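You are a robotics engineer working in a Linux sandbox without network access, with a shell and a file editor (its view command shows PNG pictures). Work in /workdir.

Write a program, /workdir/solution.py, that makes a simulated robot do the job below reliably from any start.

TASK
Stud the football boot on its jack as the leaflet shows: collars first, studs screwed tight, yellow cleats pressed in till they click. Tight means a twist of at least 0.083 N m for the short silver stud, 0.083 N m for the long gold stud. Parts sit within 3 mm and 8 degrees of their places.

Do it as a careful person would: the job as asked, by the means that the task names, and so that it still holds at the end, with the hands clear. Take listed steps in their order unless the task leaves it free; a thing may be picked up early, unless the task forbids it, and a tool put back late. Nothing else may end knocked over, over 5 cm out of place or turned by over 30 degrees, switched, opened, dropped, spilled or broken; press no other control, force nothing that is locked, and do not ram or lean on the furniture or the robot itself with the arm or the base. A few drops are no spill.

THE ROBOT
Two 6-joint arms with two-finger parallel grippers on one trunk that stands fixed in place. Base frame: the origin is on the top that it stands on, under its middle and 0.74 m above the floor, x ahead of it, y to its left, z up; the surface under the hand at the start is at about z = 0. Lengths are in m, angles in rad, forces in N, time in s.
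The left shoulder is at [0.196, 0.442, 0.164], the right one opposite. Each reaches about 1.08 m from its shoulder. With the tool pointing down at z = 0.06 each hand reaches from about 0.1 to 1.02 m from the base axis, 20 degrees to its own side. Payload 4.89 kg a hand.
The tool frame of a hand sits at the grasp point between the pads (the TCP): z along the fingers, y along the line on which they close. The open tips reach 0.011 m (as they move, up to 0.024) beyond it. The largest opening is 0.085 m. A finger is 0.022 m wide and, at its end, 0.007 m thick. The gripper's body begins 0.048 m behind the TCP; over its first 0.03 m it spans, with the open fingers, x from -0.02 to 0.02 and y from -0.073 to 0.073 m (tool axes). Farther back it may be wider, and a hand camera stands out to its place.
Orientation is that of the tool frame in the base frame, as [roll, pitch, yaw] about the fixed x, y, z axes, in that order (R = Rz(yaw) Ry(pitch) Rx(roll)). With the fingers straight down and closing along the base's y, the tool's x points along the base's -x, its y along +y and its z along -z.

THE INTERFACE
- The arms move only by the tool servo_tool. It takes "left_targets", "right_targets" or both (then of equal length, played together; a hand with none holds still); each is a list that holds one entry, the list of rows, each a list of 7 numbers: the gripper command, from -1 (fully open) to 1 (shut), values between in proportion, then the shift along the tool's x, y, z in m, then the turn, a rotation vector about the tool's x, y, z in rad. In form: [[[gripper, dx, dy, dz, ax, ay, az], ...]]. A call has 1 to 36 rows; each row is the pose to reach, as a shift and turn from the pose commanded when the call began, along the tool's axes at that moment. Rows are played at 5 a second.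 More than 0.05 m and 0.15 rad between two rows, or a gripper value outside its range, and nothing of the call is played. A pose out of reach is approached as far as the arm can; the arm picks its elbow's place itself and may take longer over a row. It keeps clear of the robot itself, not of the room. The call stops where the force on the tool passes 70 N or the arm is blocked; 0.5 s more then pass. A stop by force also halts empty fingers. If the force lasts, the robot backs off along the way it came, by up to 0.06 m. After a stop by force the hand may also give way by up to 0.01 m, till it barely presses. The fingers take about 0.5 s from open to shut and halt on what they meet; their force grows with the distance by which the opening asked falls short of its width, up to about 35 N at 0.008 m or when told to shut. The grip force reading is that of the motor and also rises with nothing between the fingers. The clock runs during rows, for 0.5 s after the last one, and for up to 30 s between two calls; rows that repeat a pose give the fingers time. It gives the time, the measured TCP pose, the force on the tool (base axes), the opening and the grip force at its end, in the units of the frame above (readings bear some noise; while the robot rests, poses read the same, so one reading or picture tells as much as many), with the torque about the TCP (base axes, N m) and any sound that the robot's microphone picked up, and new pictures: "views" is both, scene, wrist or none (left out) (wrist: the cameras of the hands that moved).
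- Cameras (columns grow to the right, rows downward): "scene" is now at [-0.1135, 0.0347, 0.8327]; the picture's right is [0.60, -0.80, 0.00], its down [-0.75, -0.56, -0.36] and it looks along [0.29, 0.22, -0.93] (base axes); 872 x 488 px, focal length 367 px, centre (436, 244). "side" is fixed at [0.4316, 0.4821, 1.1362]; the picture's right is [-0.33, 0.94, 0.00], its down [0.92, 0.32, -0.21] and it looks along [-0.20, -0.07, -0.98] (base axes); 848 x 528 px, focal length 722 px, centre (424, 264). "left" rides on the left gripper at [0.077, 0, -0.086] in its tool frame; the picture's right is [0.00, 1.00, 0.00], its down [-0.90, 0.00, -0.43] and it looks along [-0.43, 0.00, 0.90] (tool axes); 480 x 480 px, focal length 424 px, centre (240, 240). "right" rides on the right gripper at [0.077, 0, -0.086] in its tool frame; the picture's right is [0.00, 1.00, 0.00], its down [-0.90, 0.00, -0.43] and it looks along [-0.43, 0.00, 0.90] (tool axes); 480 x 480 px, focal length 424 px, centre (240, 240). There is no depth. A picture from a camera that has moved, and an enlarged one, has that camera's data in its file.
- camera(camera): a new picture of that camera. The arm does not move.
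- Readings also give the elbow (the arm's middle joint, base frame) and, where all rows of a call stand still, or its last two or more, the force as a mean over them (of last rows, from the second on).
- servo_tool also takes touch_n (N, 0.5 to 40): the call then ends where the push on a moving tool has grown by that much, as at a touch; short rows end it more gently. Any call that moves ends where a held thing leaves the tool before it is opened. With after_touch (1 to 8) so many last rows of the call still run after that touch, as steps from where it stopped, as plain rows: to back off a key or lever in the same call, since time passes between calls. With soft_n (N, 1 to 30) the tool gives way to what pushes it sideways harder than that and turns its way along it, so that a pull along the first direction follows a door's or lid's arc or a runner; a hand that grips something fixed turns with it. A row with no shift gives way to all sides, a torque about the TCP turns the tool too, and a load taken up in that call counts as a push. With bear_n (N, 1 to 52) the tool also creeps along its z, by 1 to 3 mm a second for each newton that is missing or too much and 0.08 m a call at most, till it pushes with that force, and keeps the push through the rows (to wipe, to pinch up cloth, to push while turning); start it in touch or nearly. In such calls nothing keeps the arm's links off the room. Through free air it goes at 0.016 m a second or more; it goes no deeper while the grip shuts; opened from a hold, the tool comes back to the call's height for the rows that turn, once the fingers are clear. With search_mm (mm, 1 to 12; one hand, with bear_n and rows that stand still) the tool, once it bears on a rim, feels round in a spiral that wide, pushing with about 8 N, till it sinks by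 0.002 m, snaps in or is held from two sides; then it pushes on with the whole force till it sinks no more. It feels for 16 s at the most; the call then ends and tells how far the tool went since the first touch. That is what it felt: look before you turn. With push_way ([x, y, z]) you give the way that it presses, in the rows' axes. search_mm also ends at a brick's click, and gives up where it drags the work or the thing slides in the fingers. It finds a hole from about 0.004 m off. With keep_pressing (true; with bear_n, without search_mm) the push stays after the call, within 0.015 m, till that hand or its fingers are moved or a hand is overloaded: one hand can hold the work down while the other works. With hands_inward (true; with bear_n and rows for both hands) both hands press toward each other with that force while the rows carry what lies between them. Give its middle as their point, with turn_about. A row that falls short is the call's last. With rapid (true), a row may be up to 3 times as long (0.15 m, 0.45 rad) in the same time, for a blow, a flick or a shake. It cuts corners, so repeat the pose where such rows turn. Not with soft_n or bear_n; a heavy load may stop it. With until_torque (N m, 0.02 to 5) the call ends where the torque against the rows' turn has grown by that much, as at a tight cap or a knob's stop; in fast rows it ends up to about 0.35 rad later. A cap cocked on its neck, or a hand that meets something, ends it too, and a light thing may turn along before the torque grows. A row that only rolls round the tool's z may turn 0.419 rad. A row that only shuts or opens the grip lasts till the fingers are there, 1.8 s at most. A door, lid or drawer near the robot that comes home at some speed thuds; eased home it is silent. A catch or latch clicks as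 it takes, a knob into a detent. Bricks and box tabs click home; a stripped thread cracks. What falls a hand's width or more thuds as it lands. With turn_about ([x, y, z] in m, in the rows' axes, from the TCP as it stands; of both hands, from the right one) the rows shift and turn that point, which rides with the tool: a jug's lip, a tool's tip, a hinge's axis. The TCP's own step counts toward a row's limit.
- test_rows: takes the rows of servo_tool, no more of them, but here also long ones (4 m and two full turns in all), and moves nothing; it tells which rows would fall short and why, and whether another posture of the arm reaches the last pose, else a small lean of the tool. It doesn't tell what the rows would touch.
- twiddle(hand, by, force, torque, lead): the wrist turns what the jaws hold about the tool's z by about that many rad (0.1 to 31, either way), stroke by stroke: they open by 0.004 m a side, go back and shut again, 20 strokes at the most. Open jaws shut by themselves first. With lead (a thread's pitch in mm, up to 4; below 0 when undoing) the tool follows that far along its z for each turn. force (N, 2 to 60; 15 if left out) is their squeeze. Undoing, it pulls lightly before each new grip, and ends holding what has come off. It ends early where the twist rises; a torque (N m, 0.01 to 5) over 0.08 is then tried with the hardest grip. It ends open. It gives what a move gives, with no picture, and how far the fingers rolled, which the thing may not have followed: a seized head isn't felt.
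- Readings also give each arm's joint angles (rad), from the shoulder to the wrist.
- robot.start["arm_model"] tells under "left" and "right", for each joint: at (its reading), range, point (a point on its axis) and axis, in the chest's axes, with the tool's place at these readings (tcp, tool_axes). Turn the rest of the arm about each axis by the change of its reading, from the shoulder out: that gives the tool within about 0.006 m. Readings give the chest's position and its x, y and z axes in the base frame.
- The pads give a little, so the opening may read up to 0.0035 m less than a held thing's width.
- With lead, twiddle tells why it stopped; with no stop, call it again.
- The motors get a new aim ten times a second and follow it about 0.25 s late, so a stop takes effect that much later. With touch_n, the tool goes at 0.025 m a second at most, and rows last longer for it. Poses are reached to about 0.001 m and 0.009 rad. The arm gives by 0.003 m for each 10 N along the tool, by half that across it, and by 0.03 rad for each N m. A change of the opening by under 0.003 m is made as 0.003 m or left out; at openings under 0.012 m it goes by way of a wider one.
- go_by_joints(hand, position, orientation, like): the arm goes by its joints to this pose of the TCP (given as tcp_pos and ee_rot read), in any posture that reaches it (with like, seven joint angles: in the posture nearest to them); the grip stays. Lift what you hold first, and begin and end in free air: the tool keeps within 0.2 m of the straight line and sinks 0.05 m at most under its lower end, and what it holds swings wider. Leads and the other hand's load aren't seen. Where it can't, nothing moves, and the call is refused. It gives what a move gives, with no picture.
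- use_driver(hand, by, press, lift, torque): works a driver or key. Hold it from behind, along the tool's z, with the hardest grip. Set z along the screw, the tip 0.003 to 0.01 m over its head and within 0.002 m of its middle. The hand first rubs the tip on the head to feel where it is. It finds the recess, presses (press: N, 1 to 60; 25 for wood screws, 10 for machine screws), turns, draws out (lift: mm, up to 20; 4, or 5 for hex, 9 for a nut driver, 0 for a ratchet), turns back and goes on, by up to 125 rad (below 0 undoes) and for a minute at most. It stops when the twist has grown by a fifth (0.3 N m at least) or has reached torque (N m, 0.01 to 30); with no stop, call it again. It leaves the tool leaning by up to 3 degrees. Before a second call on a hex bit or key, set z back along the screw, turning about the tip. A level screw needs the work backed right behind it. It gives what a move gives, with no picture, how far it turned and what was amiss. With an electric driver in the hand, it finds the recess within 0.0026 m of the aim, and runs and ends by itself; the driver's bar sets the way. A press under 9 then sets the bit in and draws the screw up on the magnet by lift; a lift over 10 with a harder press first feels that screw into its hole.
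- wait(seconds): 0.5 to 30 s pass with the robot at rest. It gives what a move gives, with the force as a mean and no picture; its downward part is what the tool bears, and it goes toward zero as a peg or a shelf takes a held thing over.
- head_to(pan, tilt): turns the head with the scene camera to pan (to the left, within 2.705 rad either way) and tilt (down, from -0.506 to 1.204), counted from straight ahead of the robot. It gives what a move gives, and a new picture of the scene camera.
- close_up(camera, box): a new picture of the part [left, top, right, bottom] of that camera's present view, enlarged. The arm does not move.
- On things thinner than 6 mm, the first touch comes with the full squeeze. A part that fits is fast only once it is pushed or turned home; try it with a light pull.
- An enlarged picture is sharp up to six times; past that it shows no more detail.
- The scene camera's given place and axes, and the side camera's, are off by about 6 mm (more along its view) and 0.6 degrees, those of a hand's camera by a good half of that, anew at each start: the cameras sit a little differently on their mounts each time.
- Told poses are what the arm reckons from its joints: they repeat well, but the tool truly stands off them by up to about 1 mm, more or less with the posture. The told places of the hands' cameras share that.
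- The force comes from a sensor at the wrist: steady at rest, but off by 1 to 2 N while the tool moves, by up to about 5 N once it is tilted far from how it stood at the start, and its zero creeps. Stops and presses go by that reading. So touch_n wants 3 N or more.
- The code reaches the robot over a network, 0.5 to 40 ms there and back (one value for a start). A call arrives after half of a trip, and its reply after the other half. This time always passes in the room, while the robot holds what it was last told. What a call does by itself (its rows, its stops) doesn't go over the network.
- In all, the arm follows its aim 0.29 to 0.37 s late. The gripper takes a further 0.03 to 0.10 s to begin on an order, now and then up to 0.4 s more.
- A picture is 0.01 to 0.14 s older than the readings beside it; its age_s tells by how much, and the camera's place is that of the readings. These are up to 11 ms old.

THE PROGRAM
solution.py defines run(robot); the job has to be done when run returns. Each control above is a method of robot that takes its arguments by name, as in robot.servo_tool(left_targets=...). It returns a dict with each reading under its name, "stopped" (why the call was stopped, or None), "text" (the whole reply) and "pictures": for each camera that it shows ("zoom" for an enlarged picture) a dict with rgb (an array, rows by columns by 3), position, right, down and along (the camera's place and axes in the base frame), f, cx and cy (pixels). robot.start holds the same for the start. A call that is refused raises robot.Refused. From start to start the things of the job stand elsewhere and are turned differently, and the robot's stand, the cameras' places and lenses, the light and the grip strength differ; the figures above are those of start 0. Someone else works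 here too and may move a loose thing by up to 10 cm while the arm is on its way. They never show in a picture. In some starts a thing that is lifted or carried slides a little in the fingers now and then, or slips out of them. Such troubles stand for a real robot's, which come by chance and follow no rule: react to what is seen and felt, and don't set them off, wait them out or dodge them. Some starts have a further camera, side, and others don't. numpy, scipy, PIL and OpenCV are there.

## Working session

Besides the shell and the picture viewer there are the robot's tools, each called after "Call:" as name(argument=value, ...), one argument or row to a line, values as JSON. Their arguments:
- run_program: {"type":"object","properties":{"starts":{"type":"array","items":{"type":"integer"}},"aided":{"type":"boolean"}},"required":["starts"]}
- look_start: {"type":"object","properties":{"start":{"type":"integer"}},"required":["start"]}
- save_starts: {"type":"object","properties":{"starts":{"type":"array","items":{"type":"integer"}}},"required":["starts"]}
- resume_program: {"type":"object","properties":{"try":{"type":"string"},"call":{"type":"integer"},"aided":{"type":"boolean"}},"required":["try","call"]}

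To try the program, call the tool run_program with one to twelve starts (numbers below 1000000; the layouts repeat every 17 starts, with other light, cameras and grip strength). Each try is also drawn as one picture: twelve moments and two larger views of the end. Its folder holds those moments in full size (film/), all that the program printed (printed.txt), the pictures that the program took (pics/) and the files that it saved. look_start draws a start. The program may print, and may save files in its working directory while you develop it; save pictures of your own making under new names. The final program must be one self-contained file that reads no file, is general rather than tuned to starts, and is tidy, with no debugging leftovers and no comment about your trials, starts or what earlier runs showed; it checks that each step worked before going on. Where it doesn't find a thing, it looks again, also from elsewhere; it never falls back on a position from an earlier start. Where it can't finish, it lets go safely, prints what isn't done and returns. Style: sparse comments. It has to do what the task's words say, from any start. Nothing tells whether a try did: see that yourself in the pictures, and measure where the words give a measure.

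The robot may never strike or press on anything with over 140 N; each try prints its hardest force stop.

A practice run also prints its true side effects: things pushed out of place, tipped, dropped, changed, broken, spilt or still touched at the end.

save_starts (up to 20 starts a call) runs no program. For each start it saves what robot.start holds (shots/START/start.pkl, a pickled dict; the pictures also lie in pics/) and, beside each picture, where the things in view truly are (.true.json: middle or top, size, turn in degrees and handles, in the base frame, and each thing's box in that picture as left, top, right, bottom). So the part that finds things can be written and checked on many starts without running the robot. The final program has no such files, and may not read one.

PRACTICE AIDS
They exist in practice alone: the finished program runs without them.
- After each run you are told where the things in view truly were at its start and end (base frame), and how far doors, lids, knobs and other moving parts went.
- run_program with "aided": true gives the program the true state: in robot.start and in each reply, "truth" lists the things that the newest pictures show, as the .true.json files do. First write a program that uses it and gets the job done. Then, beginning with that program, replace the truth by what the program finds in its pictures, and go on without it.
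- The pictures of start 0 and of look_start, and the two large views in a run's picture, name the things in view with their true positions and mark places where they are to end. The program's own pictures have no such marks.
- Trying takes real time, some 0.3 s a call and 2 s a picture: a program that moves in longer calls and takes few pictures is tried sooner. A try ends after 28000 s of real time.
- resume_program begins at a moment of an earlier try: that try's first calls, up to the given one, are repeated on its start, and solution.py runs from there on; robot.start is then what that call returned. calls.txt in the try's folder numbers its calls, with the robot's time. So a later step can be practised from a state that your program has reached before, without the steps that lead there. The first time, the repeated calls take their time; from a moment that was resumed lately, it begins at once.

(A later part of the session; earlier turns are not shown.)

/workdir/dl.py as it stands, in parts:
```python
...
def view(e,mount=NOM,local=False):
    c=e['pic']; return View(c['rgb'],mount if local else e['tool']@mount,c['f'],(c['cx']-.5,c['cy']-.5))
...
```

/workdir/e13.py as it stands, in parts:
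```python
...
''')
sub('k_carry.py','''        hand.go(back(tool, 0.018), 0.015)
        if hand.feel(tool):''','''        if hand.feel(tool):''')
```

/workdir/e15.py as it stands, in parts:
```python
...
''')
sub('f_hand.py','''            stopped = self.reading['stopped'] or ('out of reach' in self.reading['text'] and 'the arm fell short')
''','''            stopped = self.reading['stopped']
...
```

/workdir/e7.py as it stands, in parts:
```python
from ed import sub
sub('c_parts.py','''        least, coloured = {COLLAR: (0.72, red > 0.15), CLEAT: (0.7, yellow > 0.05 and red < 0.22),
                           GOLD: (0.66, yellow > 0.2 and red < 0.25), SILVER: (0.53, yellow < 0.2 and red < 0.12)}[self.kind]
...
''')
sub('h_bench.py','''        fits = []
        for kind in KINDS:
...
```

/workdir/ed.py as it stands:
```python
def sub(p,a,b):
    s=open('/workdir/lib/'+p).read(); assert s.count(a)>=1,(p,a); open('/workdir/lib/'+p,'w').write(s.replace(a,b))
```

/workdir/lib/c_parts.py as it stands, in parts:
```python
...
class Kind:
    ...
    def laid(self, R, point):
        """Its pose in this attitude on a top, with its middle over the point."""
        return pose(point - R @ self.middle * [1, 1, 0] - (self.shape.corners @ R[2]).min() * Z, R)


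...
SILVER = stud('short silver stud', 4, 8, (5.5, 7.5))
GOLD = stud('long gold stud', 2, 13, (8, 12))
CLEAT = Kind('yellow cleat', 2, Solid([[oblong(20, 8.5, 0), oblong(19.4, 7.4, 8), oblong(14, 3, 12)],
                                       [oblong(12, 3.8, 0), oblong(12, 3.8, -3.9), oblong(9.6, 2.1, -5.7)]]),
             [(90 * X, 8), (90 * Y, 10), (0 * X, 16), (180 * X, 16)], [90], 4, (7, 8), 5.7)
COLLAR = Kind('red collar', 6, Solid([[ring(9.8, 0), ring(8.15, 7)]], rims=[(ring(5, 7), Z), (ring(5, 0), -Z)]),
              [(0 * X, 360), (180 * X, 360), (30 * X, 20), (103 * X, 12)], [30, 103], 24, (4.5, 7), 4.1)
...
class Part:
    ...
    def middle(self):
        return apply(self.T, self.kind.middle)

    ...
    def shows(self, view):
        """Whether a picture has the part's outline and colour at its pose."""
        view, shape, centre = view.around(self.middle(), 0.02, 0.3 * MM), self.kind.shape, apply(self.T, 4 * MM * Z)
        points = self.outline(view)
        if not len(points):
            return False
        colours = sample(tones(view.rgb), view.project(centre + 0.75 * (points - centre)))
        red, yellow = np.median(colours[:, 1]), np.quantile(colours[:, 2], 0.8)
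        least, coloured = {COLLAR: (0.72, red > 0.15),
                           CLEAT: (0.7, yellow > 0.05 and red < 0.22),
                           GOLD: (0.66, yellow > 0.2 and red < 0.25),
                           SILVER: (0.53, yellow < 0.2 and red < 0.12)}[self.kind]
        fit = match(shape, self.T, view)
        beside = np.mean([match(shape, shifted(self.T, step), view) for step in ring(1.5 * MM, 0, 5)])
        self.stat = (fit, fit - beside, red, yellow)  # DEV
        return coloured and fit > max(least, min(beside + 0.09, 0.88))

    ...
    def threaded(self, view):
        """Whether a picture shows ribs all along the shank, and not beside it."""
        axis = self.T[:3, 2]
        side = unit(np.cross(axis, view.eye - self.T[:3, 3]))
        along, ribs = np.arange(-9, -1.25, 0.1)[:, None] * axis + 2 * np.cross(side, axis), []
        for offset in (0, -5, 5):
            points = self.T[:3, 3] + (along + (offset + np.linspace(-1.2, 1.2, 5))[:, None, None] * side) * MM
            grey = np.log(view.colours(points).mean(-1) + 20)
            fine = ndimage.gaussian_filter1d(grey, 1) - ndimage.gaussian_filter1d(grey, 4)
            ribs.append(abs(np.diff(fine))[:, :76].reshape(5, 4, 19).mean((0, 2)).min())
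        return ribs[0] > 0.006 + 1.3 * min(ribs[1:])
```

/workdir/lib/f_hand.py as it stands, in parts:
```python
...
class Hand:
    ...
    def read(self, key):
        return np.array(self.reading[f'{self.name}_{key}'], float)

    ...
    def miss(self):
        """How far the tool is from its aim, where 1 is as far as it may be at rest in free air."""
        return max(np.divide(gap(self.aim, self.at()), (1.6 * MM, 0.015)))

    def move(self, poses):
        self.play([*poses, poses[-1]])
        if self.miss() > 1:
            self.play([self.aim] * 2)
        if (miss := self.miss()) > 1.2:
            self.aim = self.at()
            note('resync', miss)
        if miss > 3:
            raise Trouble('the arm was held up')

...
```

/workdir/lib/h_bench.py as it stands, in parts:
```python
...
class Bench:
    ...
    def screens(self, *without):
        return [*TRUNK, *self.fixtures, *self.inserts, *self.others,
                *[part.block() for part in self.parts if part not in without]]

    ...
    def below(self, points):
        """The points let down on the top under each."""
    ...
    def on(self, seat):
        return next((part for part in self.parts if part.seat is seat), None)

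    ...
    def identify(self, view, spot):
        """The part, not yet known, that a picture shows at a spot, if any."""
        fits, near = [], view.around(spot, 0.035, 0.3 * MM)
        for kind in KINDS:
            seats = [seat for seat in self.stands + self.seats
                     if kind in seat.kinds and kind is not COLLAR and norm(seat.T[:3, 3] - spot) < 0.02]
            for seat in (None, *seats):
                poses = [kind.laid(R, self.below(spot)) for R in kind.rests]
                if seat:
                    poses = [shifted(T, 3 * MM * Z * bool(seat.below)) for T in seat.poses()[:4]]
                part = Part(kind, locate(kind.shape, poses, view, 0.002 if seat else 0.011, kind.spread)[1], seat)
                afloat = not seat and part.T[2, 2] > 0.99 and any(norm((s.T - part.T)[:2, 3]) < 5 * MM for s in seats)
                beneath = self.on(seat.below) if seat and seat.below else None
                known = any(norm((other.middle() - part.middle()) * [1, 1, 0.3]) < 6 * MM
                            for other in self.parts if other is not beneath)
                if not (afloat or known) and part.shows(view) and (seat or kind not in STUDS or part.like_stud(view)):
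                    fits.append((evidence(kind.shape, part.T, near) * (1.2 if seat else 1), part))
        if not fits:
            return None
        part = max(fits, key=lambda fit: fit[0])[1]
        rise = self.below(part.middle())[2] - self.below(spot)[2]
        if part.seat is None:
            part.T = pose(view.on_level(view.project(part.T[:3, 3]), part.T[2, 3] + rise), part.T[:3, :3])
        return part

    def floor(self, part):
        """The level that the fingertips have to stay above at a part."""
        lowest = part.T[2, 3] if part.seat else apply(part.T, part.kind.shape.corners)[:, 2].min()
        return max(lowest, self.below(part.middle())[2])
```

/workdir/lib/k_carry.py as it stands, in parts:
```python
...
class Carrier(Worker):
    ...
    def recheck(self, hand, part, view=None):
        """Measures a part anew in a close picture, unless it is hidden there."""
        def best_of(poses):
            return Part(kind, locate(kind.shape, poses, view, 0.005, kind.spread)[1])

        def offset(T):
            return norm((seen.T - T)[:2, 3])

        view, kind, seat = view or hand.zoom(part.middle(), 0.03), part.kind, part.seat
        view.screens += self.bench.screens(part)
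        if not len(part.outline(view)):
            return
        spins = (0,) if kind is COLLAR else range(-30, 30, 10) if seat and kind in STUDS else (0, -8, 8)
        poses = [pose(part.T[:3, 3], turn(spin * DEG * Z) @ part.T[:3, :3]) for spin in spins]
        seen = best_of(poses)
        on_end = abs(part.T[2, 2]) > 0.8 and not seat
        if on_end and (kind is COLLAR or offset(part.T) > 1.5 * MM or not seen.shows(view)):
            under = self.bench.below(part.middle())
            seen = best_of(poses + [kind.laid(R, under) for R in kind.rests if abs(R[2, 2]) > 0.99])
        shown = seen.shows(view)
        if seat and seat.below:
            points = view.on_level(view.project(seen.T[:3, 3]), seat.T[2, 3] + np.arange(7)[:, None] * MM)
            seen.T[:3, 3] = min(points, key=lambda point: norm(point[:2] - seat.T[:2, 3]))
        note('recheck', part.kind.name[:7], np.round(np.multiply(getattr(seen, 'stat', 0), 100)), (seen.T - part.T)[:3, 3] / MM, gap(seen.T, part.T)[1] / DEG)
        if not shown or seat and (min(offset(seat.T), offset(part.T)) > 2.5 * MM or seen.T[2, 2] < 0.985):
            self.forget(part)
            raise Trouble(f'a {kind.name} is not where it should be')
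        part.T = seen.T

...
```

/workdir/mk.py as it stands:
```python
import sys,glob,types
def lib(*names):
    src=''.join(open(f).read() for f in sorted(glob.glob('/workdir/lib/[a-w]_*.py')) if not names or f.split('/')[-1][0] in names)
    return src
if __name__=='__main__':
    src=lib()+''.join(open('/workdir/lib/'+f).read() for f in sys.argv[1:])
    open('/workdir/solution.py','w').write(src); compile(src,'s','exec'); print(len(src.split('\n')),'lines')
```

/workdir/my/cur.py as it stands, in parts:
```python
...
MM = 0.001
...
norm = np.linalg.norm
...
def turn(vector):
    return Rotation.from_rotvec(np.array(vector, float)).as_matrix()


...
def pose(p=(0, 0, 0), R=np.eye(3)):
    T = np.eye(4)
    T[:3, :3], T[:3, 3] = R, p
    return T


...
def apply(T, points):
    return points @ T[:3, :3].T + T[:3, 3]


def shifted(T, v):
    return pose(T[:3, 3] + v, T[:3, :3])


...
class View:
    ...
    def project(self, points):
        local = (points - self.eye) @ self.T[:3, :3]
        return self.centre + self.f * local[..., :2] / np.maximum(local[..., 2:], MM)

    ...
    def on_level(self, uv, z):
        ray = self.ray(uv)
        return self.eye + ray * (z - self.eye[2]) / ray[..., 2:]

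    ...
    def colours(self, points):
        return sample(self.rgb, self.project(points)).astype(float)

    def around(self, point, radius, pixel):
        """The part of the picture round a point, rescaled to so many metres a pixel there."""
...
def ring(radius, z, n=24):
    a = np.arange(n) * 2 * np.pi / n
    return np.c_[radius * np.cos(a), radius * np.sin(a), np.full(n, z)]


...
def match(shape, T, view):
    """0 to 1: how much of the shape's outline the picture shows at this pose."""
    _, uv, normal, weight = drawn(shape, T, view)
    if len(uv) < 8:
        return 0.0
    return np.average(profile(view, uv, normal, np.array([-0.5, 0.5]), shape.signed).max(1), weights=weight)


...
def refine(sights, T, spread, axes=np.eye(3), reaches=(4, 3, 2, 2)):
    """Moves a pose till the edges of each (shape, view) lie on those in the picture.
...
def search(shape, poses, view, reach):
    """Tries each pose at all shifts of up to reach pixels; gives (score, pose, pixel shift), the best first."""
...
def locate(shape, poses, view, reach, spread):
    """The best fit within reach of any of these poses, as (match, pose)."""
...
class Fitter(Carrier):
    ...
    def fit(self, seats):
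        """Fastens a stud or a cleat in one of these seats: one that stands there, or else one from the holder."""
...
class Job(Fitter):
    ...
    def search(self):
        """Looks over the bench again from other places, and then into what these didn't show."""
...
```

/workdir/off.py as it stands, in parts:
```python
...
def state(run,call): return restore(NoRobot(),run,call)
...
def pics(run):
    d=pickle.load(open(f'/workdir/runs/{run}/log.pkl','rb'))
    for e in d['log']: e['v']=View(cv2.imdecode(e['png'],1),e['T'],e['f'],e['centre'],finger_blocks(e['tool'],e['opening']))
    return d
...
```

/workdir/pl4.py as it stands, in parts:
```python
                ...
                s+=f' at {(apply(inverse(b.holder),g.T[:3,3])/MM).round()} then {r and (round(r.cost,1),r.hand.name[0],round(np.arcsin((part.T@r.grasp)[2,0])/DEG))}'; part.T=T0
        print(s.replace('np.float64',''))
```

```bash
cd /workdir; cp -r lib lib_bak_036; python3 - <<'E'
from ed import sub
sub('h_bench.py','''                part = Part(kind, locate(kind.shape, poses, view, 0.002 if seat else 0.011, kind.spread)[1], seat)
''','''                part = sight(kind, poses, view, 0.002 if seat else 0.011, seat)
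''')
sub('h_bench.py','''        part = max(fits, key=lambda fit: fit[0])[1]
        rise = self.below(part.middle())[2] - self.below(spot)[2]
        if part.seat is None:
            part.T = pose(view.on_level(view.project(part.T[:3, 3]), part.T[2, 3] + rise), part.T[:3, :3])
        return part
''','''        part = max(fits, key=lambda fit: fit[0])[1]
        if part.seat is None:
            self.settle(part, view)
        return part

    def settle(self, part, view):
        """Moves a loose part along the line of sight to the top that it rests on."""
        kind, near, fits = part.kind, view.around(part.middle(), 0.024, 0.3 * MM), []
        lowest = apply(part.T, kind.shape.corners)[:, 2].min()
        for level in {0, *[round(top.high[2], 4) for top in self.tops]}:
            rise = (level - lowest) * (abs(level - lowest) > 1.5 * MM)
            T = shifted(part.T, view.on_level(view.project(part.middle()), part.middle()[2] + rise) - part.middle())
            if abs(self.below(apply(T, kind.middle))[2] - level) < MM:
                T = refine([(kind.shape, near)], T, [MM, MM, 0, 0, 0, 0]) if rise else T
                fits.append((match(kind.shape, T, near), T))
        part.T = max(fits or [(0, part.T)], key=lambda fit: fit[0])[1]
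''')
sub('c_parts.py','''        return ribs[0] > 0.006 + 1.3 * min(ribs[1:])
''','''        return ribs[0] > 0.006 + 1.3 * min(ribs[1:])


def sight(kind, poses, view, reach, seat=None):
    """The part as it fits best within reach of these poses, or else as it may lean on something."""
    quality, T = locate(kind.shape, poses, view, reach, kind.spread)
    if seat is None and quality > 0.5 and abs(T[2, 2]) < 0.6 and not Part(kind, T).shows(view):
        poses = [T, *[pose(T[:3, 3], turn(lean) @ T[:3, :3]) for lean in ring(0.3, 0, 6)]]
        T = locate(kind.shape, poses, view, 0.003, [2 * MM, 2 * MM, 0, 0.1, 0.1, 0.1])[1]
    return Part(kind, T, seat)
''')
sub('k_carry.py','''        def best_of(poses):
            return Part(kind, locate(kind.shape, poses, view, 0.005, kind.spread)[1])

''','')
sub('k_carry.py',"        seen = best_of(poses)\n","        seen = sight(kind, poses, view, 0.005, seat)\n")
sub('k_carry.py','''            under = self.bench.below(part.middle())
            seen = best_of(poses + [kind.laid(R, under) for R in kind.rests if abs(R[2, 2]) > 0.99])
        shown = seen.shows(view)
        if seat and seat.below:
''','''            poses += [kind.laid(R, self.bench.below(part.middle())) for R in kind.rests if abs(R[2, 2]) > 0.99]
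            seen = sight(kind, poses, view, 0.005)
        shown = seen.shows(view)
        if not seat:
            self.bench.settle(seen, view)
        elif seat.below:
''')
sub('c_parts.py','''        red, yellow = np.median(colours[:, 1]), np.quantile(colours[:, 2], 0.8)
''','''        red, (pale, yellow) = np.median(colours[:, 1]), np.quantile(colours[:, 2], (0.3, 0.8))
        plain = (pale if abs(self.T[2, 2]) < 0.5 else yellow) < 0.2
''')
sub('c_parts.py',"SILVER: (0.53, yellow < 0.2 and red < 0.12)","SILVER: (0.53, plain and red < 0.12)")
sub('c_parts.py',"(fit, fit - beside, red, yellow)  # DEV","(fit, fit - beside, red, yellow, pale)  # DEV")
sub('f_hand.py','''        if (miss := self.miss()) > 1.2:
''','''        if (miss := self.miss()) > 1.2 and norm(self.read('ft_force')) < 12:
''')
E
cat > dg2.py <<'E'
# replays every identification of the given runs and compares it with the truth
from off import *
import glob,sys,re
N={'red stud collar':COLLAR,'short silver stud':SILVER,'long gold stud':GOLD,'yellow cleat':CLEAT}
for run in sys.argv[1:]:
    d=pics(run); st=sorted(int(f.split('_')[-1][:-4]) for f in glob.glob(f'runs/{run}/state_*.pkl'))
    b=state(run,st[6]).bench; b.parts=[]
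    lines=[l.split() for l in open(f'runs/{run}/notes.txt')]
    skip={int(w[0]) for w in lines if w[1] in('recheck','hold','seat')}; found={int(w[0]):' '.join(w[2:-3]) for w in lines if w[1]=='found'}
    n=bad=0
    for e in d['log']:
        if e['box'] is None or e['truth'] is None or e['call']<45 or e['call'] in skip or e['opening']<.001 and e['call']<70: continue
        v=e['v']; v.screens+=b.screens(); c=np.array([240.,240]); spot=None
        if e['call'] in found: spot=b.below(np.array(eval(re.search(r'\[.*\]',found[e['call']])[0]))*MM)+np.array([2,1,6])*MM
        else:
            for z in (.124,.022,.014,.006):
                spot=v.on_level(c,z)
                if abs(b.below(spot)[2]+.006-z)<.003: break
        p=b.identify(v,spot); n+=1
        T=[(norm(np.array(t['centre'])-(p.middle() if p else spot)),t) for t in e['truth'] if t['name'] in N]
        dist,t=min(T,key=lambda x:x[0]) if T else (9,None)
        if p and (dist>.0035 or N[t['name']] is not p.kind) or not p and e['call'] in found:
            bad+=1; print(run,e['call'],'now',p and (p.kind.name,(p.middle()/MM).round(),round(p.T[2,2],2),bool(p.seat),np.round(p.stat,2)),'was',found.get(e['call']),'true',t and (t['name'],t['centre'],t['tilt']),flush=True)
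    print(run,n,'looks',len(found),'found',bad,'odd',flush=True)
E
(timeout 570 python3 dg2.py 036_start71 036_start67 036_start64 036_start66 > my/o1.txt 2>&1 &  timeout 570 python3 dg2.py 036_start70 036_start68 036_start82 036_start69 > my/o2.txt 2>&1; wait); cat my/o1.txt my/o2.txt | sed 's/np.float64//g; s/array//g' | cut -c1-230
```

```text
036_start71 281 now ('yellow cleat', ([ 436., -195.,    4.]), (0.0), False, ([0.85, 0.31, 0.07, 0.45, 0.42])) was yellow [435.8,-194.6,4.3] true ('yellow cleat', [0.435, -0.196, 0.02], 91)
036_start71 361 now ('yellow cleat', ([ 436., -196.,    4.]), (-0.04), False, ([0.84, 0.32, 0.11, 0.69, 0.65])) was None true ('yellow cleat', [0.435, -0.196, 0.02], 91)
036_start71 363 now ('yellow cleat', ([ 436., -196.,    4.]), (-0.02), False, ([0.83, 0.32, 0.11, 0.69, 0.65])) was yellow [435.2,-196.9,4.3] true ('yellow cleat', [0.435, -0.196, 0.02], 91)
036_start71 372 now ('yellow cleat', ([ 436., -196.,    4.]), (-0.02), False, ([0.8 , 0.3 , 0.01, 0.44, 0.37])) was None true ('yellow cleat', [0.435, -0.196, 0.02], 91)
036_start71 375 now None was yellow [435.3,-197.,4.3] true ('yellow cleat', [0.435, -0.196, 0.02], 91)
036_start71 384 now ('yellow cleat', ([ 436., -196.,    4.]), (-0.02), False, ([0.81, 0.29, 0.05, 0.44, 0.38])) was None true ('yellow cleat', [0.435, -0.196, 0.02], 91)
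036_start71 387 now ('yellow cleat', ([ 436., -196.,    4.]), (-0.03), False, ([0.79, 0.29, 0.  , 0.38, 0.34])) was yellow [435.5,-196.9,4.3] true ('yellow cleat', [0.435, -0.196, 0.02], 91)
036_start71 95 looks 44 found 7 odd
036_start67 74 now None was short s [445.,221.4,17.5] true ('yellow cleat', [0.49, 0.2, 0.004], 91)
036_start67 285 now ('yellow cleat', ([284.,   4.,  10.]), (0.05), False, ([0.71, 0.22, 0.06, 0.48, 0.39])) was None true ('long gold stud', [0.287, 0.003, 0.006], 90)
036_start67 413 now ('red collar', ([530., 381.,   8.]), (0.88), False, ([0.73, 0.12, 0.73, 0.4 , 0.37])) was None true ('red stud collar', [0.531, 0.383, 0.004], 0)
036_start67 414 now ('red collar', ([528., 382.,   8.]), (0.85), False, ([0.79, 0.16, 0.73, 0.42, 0.38])) was None true ('red stud collar', [0.531, 0.383, 0.004], 0)
036_start67 72 looks 36 found 4 odd
036_start70 358 now ('yellow cleat', ([ 214., -194.,    4.]), (0.0), False, ([0.77, 0.25, 0.14, 0.99, 0.88])) was yellow [214.2,-194.4,4.3] true ('yellow cleat', [0.214, -0.195, 0.008], 81)
036_start70 359 now ('yellow cleat', ([ 214., -194.,    4.]), (0.0), False, ([0.77, 0.23, 0.14, 0.99, 0.92])) was None true ('yellow cleat', [0.214, -0.195, 0.008], 81)
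036_start70 498 now ('red collar', ([338., 334., 121.]), (1.0), False, ([0.94, 0.22, 0.48, 0.28, 0.26])) was None true None
036_start70 500 now ('red collar', ([374., 332., 126.]), (0.76), False, ([0.74, 0.13, 0.46, 0.42, 0.26])) was None true None
036_start70 555 now ('red collar', ([402., 503.,   4.]), (-1.0), False, ([0.93, 0.32, 0.6 , 0.34, 0.14])) was red col [401.8,502.9,3.5] true None
036_start70 561 now ('red collar', ([373., 336., 126.]), (0.85), False, ([0.78, 0.09, 0.51, 0.31, 0.27])) was None true None
036_start70 565 now ('red collar', ([381., 224., 121.]), (1.0), False, ([0.94, 0.24, 0.47, 0.29, 0.26])) was None true None
036_start70 570 now ('yellow cleat', ([405.,  35.,  19.]), (1.0), True, ([0.86, 0.21, 0.13, 0.96, 0.73])) was None true None
036_start70 572 now ('short silver stud', ([206., 228.,   6.]), (0.0), False, ([0.6 , 0.21, 0.01, 0.09, 0.  ])) was short s [206.2,228.5,6.5] true None
036_start70 617 now ('yellow cleat', ([405.,  34.,  19.]), (1.0), True, ([0.86, 0.22, 0.13, 0.97, 0.73])) was None true None
036_start70 618 now ('yellow cleat', ([405.,  34.,  19.]), (1.0), True, ([0.86, 0.22, 0.13, 0.98, 0.74])) was None true None
036_start70 636 now ('short silver stud', ([144.,  73.,   6.]), (0.0), False, ([0.72, 0.32, 0.02, 0.11, 0.04])) was short s [144.5,72.8,6.5] true None
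036_start70 649 now ('short silver stud', ([190.,   7.,   6.]), (0.0), False, ([0.69, 0.28, 0.01, 0.1 , 0.  ])) was short s [189.7,6.9,6.5] true None
```

```bash
cd /workdir && ls && wc -l lib/*.py && diff -r lib_bak_036 lib | head -250
```

```text
an1.py
an10.py
an2.py
an3.py
an4.py
an5.py
an6.py
an7.py
an8.py
an9.py
ba0.py
ba1.py
cal.py
dg.py
dg2.py
dims.py
dims2.py
dl.py
dr.py
e1.py
e10.py
e11.py
e12.py
e13.py
e14.py
e15.py
e2.py
e3.py
e4.py
e5.py
e6.py
e7.py
e8.py
e9.py
ed.py
fc.py
fc2.py
feas.py
feas2.py
fin.py
ft.py
id.py
id2.py
id3.py
id4.py
id5.py
id6.py
id7.py
id8.py
lay.py
lean.py
lib
lib_bak_024
lib_bak_026
lib_bak_030
lib_bak_034
lib_bak_036
lib_v1
mc.py
mc2.py
mk.py
mont.py
ms.py
my
off.py
pics
pl.py
pl2.py
pl3.py
pl4.py
pl5.py
pl6.py
r1.py
r2.py
r3.py
runs
shots
solution.py
src
st.py
start0
sv.py
sv2.py
sv3.py
t1.py
t2.py
t3.py
t4.py
tb.py
tl.py
tq.py
tr.py
zs.py
   138 lib/a_geom.py
   252 lib/b_view.py
   119 lib/c_parts.py
   203 lib/d_space.py
    51 lib/e_fixtures.py
   183 lib/f_hand.py
   147 lib/g_survey.py
   140 lib/h_bench.py
    83 lib/i_plans.py
   153 lib/j_moves.py
   207 lib/k_carry.py
   148 lib/l_fit.py
   147 lib/m_job.py
    34 lib/x_boot.py
    57 lib/x_dev.py
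    14 lib/x_drop.py
    84 lib/x_e1.py
    54 lib/x_hand0.py
    46 lib/x_mast.py
    28 lib/x_s2.py
    96 lib/x_s3.py
    27 lib/x_survey.py
     9 lib/x_t1.py
    16 lib/x_t2.py
     9 lib/x_time.py
  2445 total
diff -r lib_bak_036/c_parts.py lib/c_parts.py
73c73,74
<         red, yellow = np.median(colours[:, 1]), np.quantile(colours[:, 2], 0.8)
---
>         red, (pale, yellow) = np.median(colours[:, 1]), np.quantile(colours[:, 2], (0.3, 0.8))
>         plain = (pale if abs(self.T[2, 2]) < 0.5 else yellow) < 0.2
77c78
<                            SILVER: (0.53, yellow < 0.2 and red < 0.12)}[self.kind]
---
>                            SILVER: (0.53, plain and red < 0.12)}[self.kind]
80c81
<         self.stat = (fit, fit - beside, red, yellow)  # DEV
---
>         self.stat = (fit, fit - beside, red, yellow, pale)  # DEV
109a111,119
> 
> 
> def sight(kind, poses, view, reach, seat=None):
>     """The part as it fits best within reach of these poses, or else as it may lean on something."""
>     quality, T = locate(kind.shape, poses, view, reach, kind.spread)
>     if seat is None and quality > 0.5 and abs(T[2, 2]) < 0.6 and not Part(kind, T).shows(view):
>         poses = [T, *[pose(T[:3, 3], turn(lean) @ T[:3, :3]) for lean in ring(0.3, 0, 6)]]
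>         T = locate(kind.shape, poses, view, 0.003, [2 * MM, 2 * MM, 0, 0.1, 0.1, 0.1])[1]
>     return Part(kind, T, seat)
diff -r lib_bak_036/f_hand.py lib/f_hand.py
86c86
<         if (miss := self.miss()) > 1.2:
---
>         if (miss := self.miss()) > 1.2 and norm(self.read('ft_force')) < 12:
diff -r lib_bak_036/h_bench.py lib/h_bench.py
111c111
<                 part = Part(kind, locate(kind.shape, poses, view, 0.002 if seat else 0.011, kind.spread)[1], seat)
---
>                 part = sight(kind, poses, view, 0.002 if seat else 0.011, seat)
121d120
<         rise = self.below(part.middle())[2] - self.below(spot)[2]
123c122
<             part.T = pose(view.on_level(view.project(part.T[:3, 3]), part.T[2, 3] + rise), part.T[:3, :3])
---
>             self.settle(part, view)
124a124,135
> 
>     def settle(self, part, view):
>         """Moves a loose part along the line of sight to the top that it rests on."""
>         kind, near, fits = part.kind, view.around(part.middle(), 0.024, 0.3 * MM), []
>         lowest = apply(part.T, kind.shape.corners)[:, 2].min()
>         for level in {0, *[round(top.high[2], 4) for top in self.tops]}:
>             rise = (level - lowest) * (abs(level - lowest) > 1.5 * MM)
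>             T = shifted(part.T, view.on_level(view.project(part.middle()), part.middle()[2] + rise) - part.middle())
>             if abs(self.below(apply(T, kind.middle))[2] - level) < MM:
>                 T = refine([(kind.shape, near)], T, [MM, MM, 0, 0, 0, 0]) if rise else T
>                 fits.append((match(kind.shape, T, near), T))
>         part.T = max(fits or [(0, part.T)], key=lambda fit: fit[0])[1]
diff -r lib_bak_036/k_carry.py lib/k_carry.py
60,62d59
<         def best_of(poses):
<             return Part(kind, locate(kind.shape, poses, view, 0.005, kind.spread)[1])
< 
72c69
<         seen = best_of(poses)
---
>         seen = sight(kind, poses, view, 0.005, seat)
75,76c72,73
<             under = self.bench.below(part.middle())
<             seen = best_of(poses + [kind.laid(R, under) for R in kind.rests if abs(R[2, 2]) > 0.99])
---
>             poses += [kind.laid(R, self.bench.below(part.middle())) for R in kind.rests if abs(R[2, 2]) > 0.99]
>             seen = sight(kind, poses, view, 0.005)
78c75,77
<         if seat and seat.below:
---
>         if not seat:
>             self.bench.settle(seen, view)
>         elif seat.below:
```

```bash
cd /workdir && cat dg2.py && cat off.py && cat fin.py
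```

```text
# replays every identification of the given runs and compares it with the truth
from off import *
import glob,sys,re
N={'red stud collar':COLLAR,'short silver stud':SILVER,'long gold stud':GOLD,'yellow cleat':CLEAT}
for run in sys.argv[1:]:
    d=pics(run); st=sorted(int(f.split('_')[-1][:-4]) for f in glob.glob(f'runs/{run}/state_*.pkl'))
    b=state(run,st[6]).bench; b.parts=[]
    lines=[l.split() for l in open(f'runs/{run}/notes.txt')]
    skip={int(w[0]) for w in lines if w[1] in('recheck','hold','seat')}; found={int(w[0]):' '.join(w[2:-3]) for w in lines if w[1]=='found'}
    n=bad=0
    for e in d['log']:
        if e['box'] is None or e['truth'] is None or e['call']<45 or e['call'] in skip or e['opening']<.001 and e['call']<70: continue
        v=e['v']; v.screens+=b.screens(); c=np.array([240.,240]); spot=None
        if e['call'] in found: spot=b.below(np.array(eval(re.search(r'\[.*\]',found[e['call']])[0]))*MM)+np.array([2,1,6])*MM
        else:
            for z in (.124,.022,.014,.006):
                spot=v.on_level(c,z)
                if abs(b.below(spot)[2]+.006-z)<.003: break
        p=b.identify(v,spot); n+=1
        T=[(norm(np.array(t['centre'])-(p.middle() if p else spot)),t) for t in e['truth'] if t['name'] in N]
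        dist,t=min(T,key=lambda x:x[0]) if T else (9,None)
        if p and (dist>.0035 or N[t['name']] is not p.kind) or not p and e['call'] in found:
            bad+=1; print(run,e['call'],'now',p and (p.kind.name,(p.middle()/MM).round(),round(p.T[2,2],2),bool(p.seat),np.round(p.stat,2)),'was',found.get(e['call']),'true',t and (t['name'],t['centre'],t['tilt']),flush=True)
    print(run,n,'looks',len(found),'found',bad,'odd',flush=True)
import sys,pickle,time,mk
open('/workdir/my/cur.py','w').write(mk.lib()+open('/workdir/lib/x_dev.py').read())
sys.path.insert(0,'/workdir/my')
import cur
from cur import *
cur.note=lambda *a:None
class NoRobot:
    start={}; Refused=KeyError
cur.INSERT=cur.BORE
def state(run,call): return restore(NoRobot(),run,call)
def names(job,hand):
    b=job.bench; N={id(TABLE):'table'}
    for n,L in (('trunk',TRUNK),('fix',b.fixtures),('other',b.others),('parked',PARKED[job.other(hand).name])):
        for i,x in enumerate(L): N[id(x)]=f'{n}{i}'
    return N
def why(job,hand,T,opening,part=None):
    N=names(job,hand); tool=gripper_balls(opening); q=joints(hand.name,[T])
    if joint_room(q)[0]<0: return 'joint '+str(q[0].round(1))
    B=arm_balls(hand.name,q,tool)[0]; out=[]
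    B=B[:-2]
    for k in job.blocks(hand,part):
        d=k.distance(B[:,:3])-B[:,3]
        if d.min()<.0035: out.append('%s:b%d:%.0f'%(N.get(id(k),'part'),d.argmin(),d.min()/MM))
    own=arm_room(hand.name,[T],tool,[])[0][0]
    return ' '.join(out)+(' own%.0f'%(own/MM) if own<.004 else '')
def pics(run):
    d=pickle.load(open(f'/workdir/runs/{run}/log.pkl','rb'))
    for e in d['log']: e['v']=View(cv2.imdecode(e['png'],1),e['T'],e['f'],e['centre'],finger_blocks(e['tool'],e['opening']))
    return d
def pic(d,call): return min(d['log'],key=lambda e:abs(e['call']-call))['v']
def idn(job,d,c,spot):
    b=job.bench; view=pic(d,c); view.screens+=b.screens()
    for kind in KINDS:
        seats=[s for s in b.stands+b.seats if kind in s.kinds and kind is not COLLAR and norm(s.T[:3,3]-spot)<.02]
        for seat in (None,*seats):
            poses=[kind.laid(R,b.below(spot)) for R in kind.rests]
            if seat: poses=[shifted(T,3*MM*Z*bool(seat.below)) for T in seat.poses()[:4]]
            part=Part(kind,locate(kind.shape,poses,view,.002 if seat else .011,kind.spread)[1],seat)
            print(c,kind.name[:8],bool(seat),part.shows(view),kind in STUDS and part.like_stud(view),np.round(getattr(part,'stat',0),2),(part.T[:3,3]/MM).round(1),part.T[2,2].round(2),round(evidence(kind.shape,part.T,view.around(spot,.035,.3*MM)),1))
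import mk,ast,re,sys
src=mk.lib()
lines=[l for l in src.split('\n') if not l.strip().startswith('note(') and '# DEV' not in l]
src='\n'.join(lines)
compile(src,'s','exec')
out=sys.argv[1] if len(sys.argv)>1 else '/workdir/my/final.py'
open(out,'w').write(src)
print(len(lines),'lines')
for i,l in enumerate(lines):
    if len(l)>120: print('long',i+1,len(l),l.strip()[:70])
tree=ast.parse(src)
loads={n.id for n in ast.walk(tree) if isinstance(n,ast.Name) and isinstance(n.ctx,ast.Load)}|{n.attr for n in ast.walk(tree) if isinstance(n,ast.Attribute) and isinstance(n.ctx,ast.Load)}
for n in ast.walk(tree):
    if isinstance(n,(ast.FunctionDef,ast.ClassDef)) and n.name not in loads and n.name not in('run','__init__'): print('unused def',n.name)
    if isinstance(n,ast.FunctionDef):
        ld={m.id for m in ast.walk(n) if isinstance(m,ast.Name) and isinstance(m.ctx,ast.Load)}
        st={m.id for m in ast.walk(n) if isinstance(m,ast.Name) and isinstance(m.ctx,ast.Store)}|{a.arg for a in n.args.args}
        for v in st-ld-{'_','self'}: print('unused local',n.name,v)
    if isinstance(n,ast.Attribute) and isinstance(n.ctx,ast.Store) and n.attr not in loads: print('unused attr',n.attr)
for n in tree.body:
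    if isinstance(n,ast.Assign):
        for m in ast.walk(n):
            if isinstance(m,ast.Name) and isinstance(m.ctx,ast.Store) and m.id not in loads: print('unused global',m.id)
import builtins
defined={n.id for n in ast.walk(tree) if isinstance(n,ast.Name) and isinstance(n.ctx,ast.Store)}|{n.name for n in ast.walk(tree) if isinstance(n,(ast.FunctionDef,ast.ClassDef,ast.ExceptHandler))}|{a.arg for a in ast.walk(tree) if isinstance(a,ast.arg)}|{(a.asname or a.name) for a in ast.walk(tree) if isinstance(a,ast.alias)}|set(dir(builtins))
print('undefined',{n.id for n in ast.walk(tree) if isinstance(n,ast.Name)}-defined)
```

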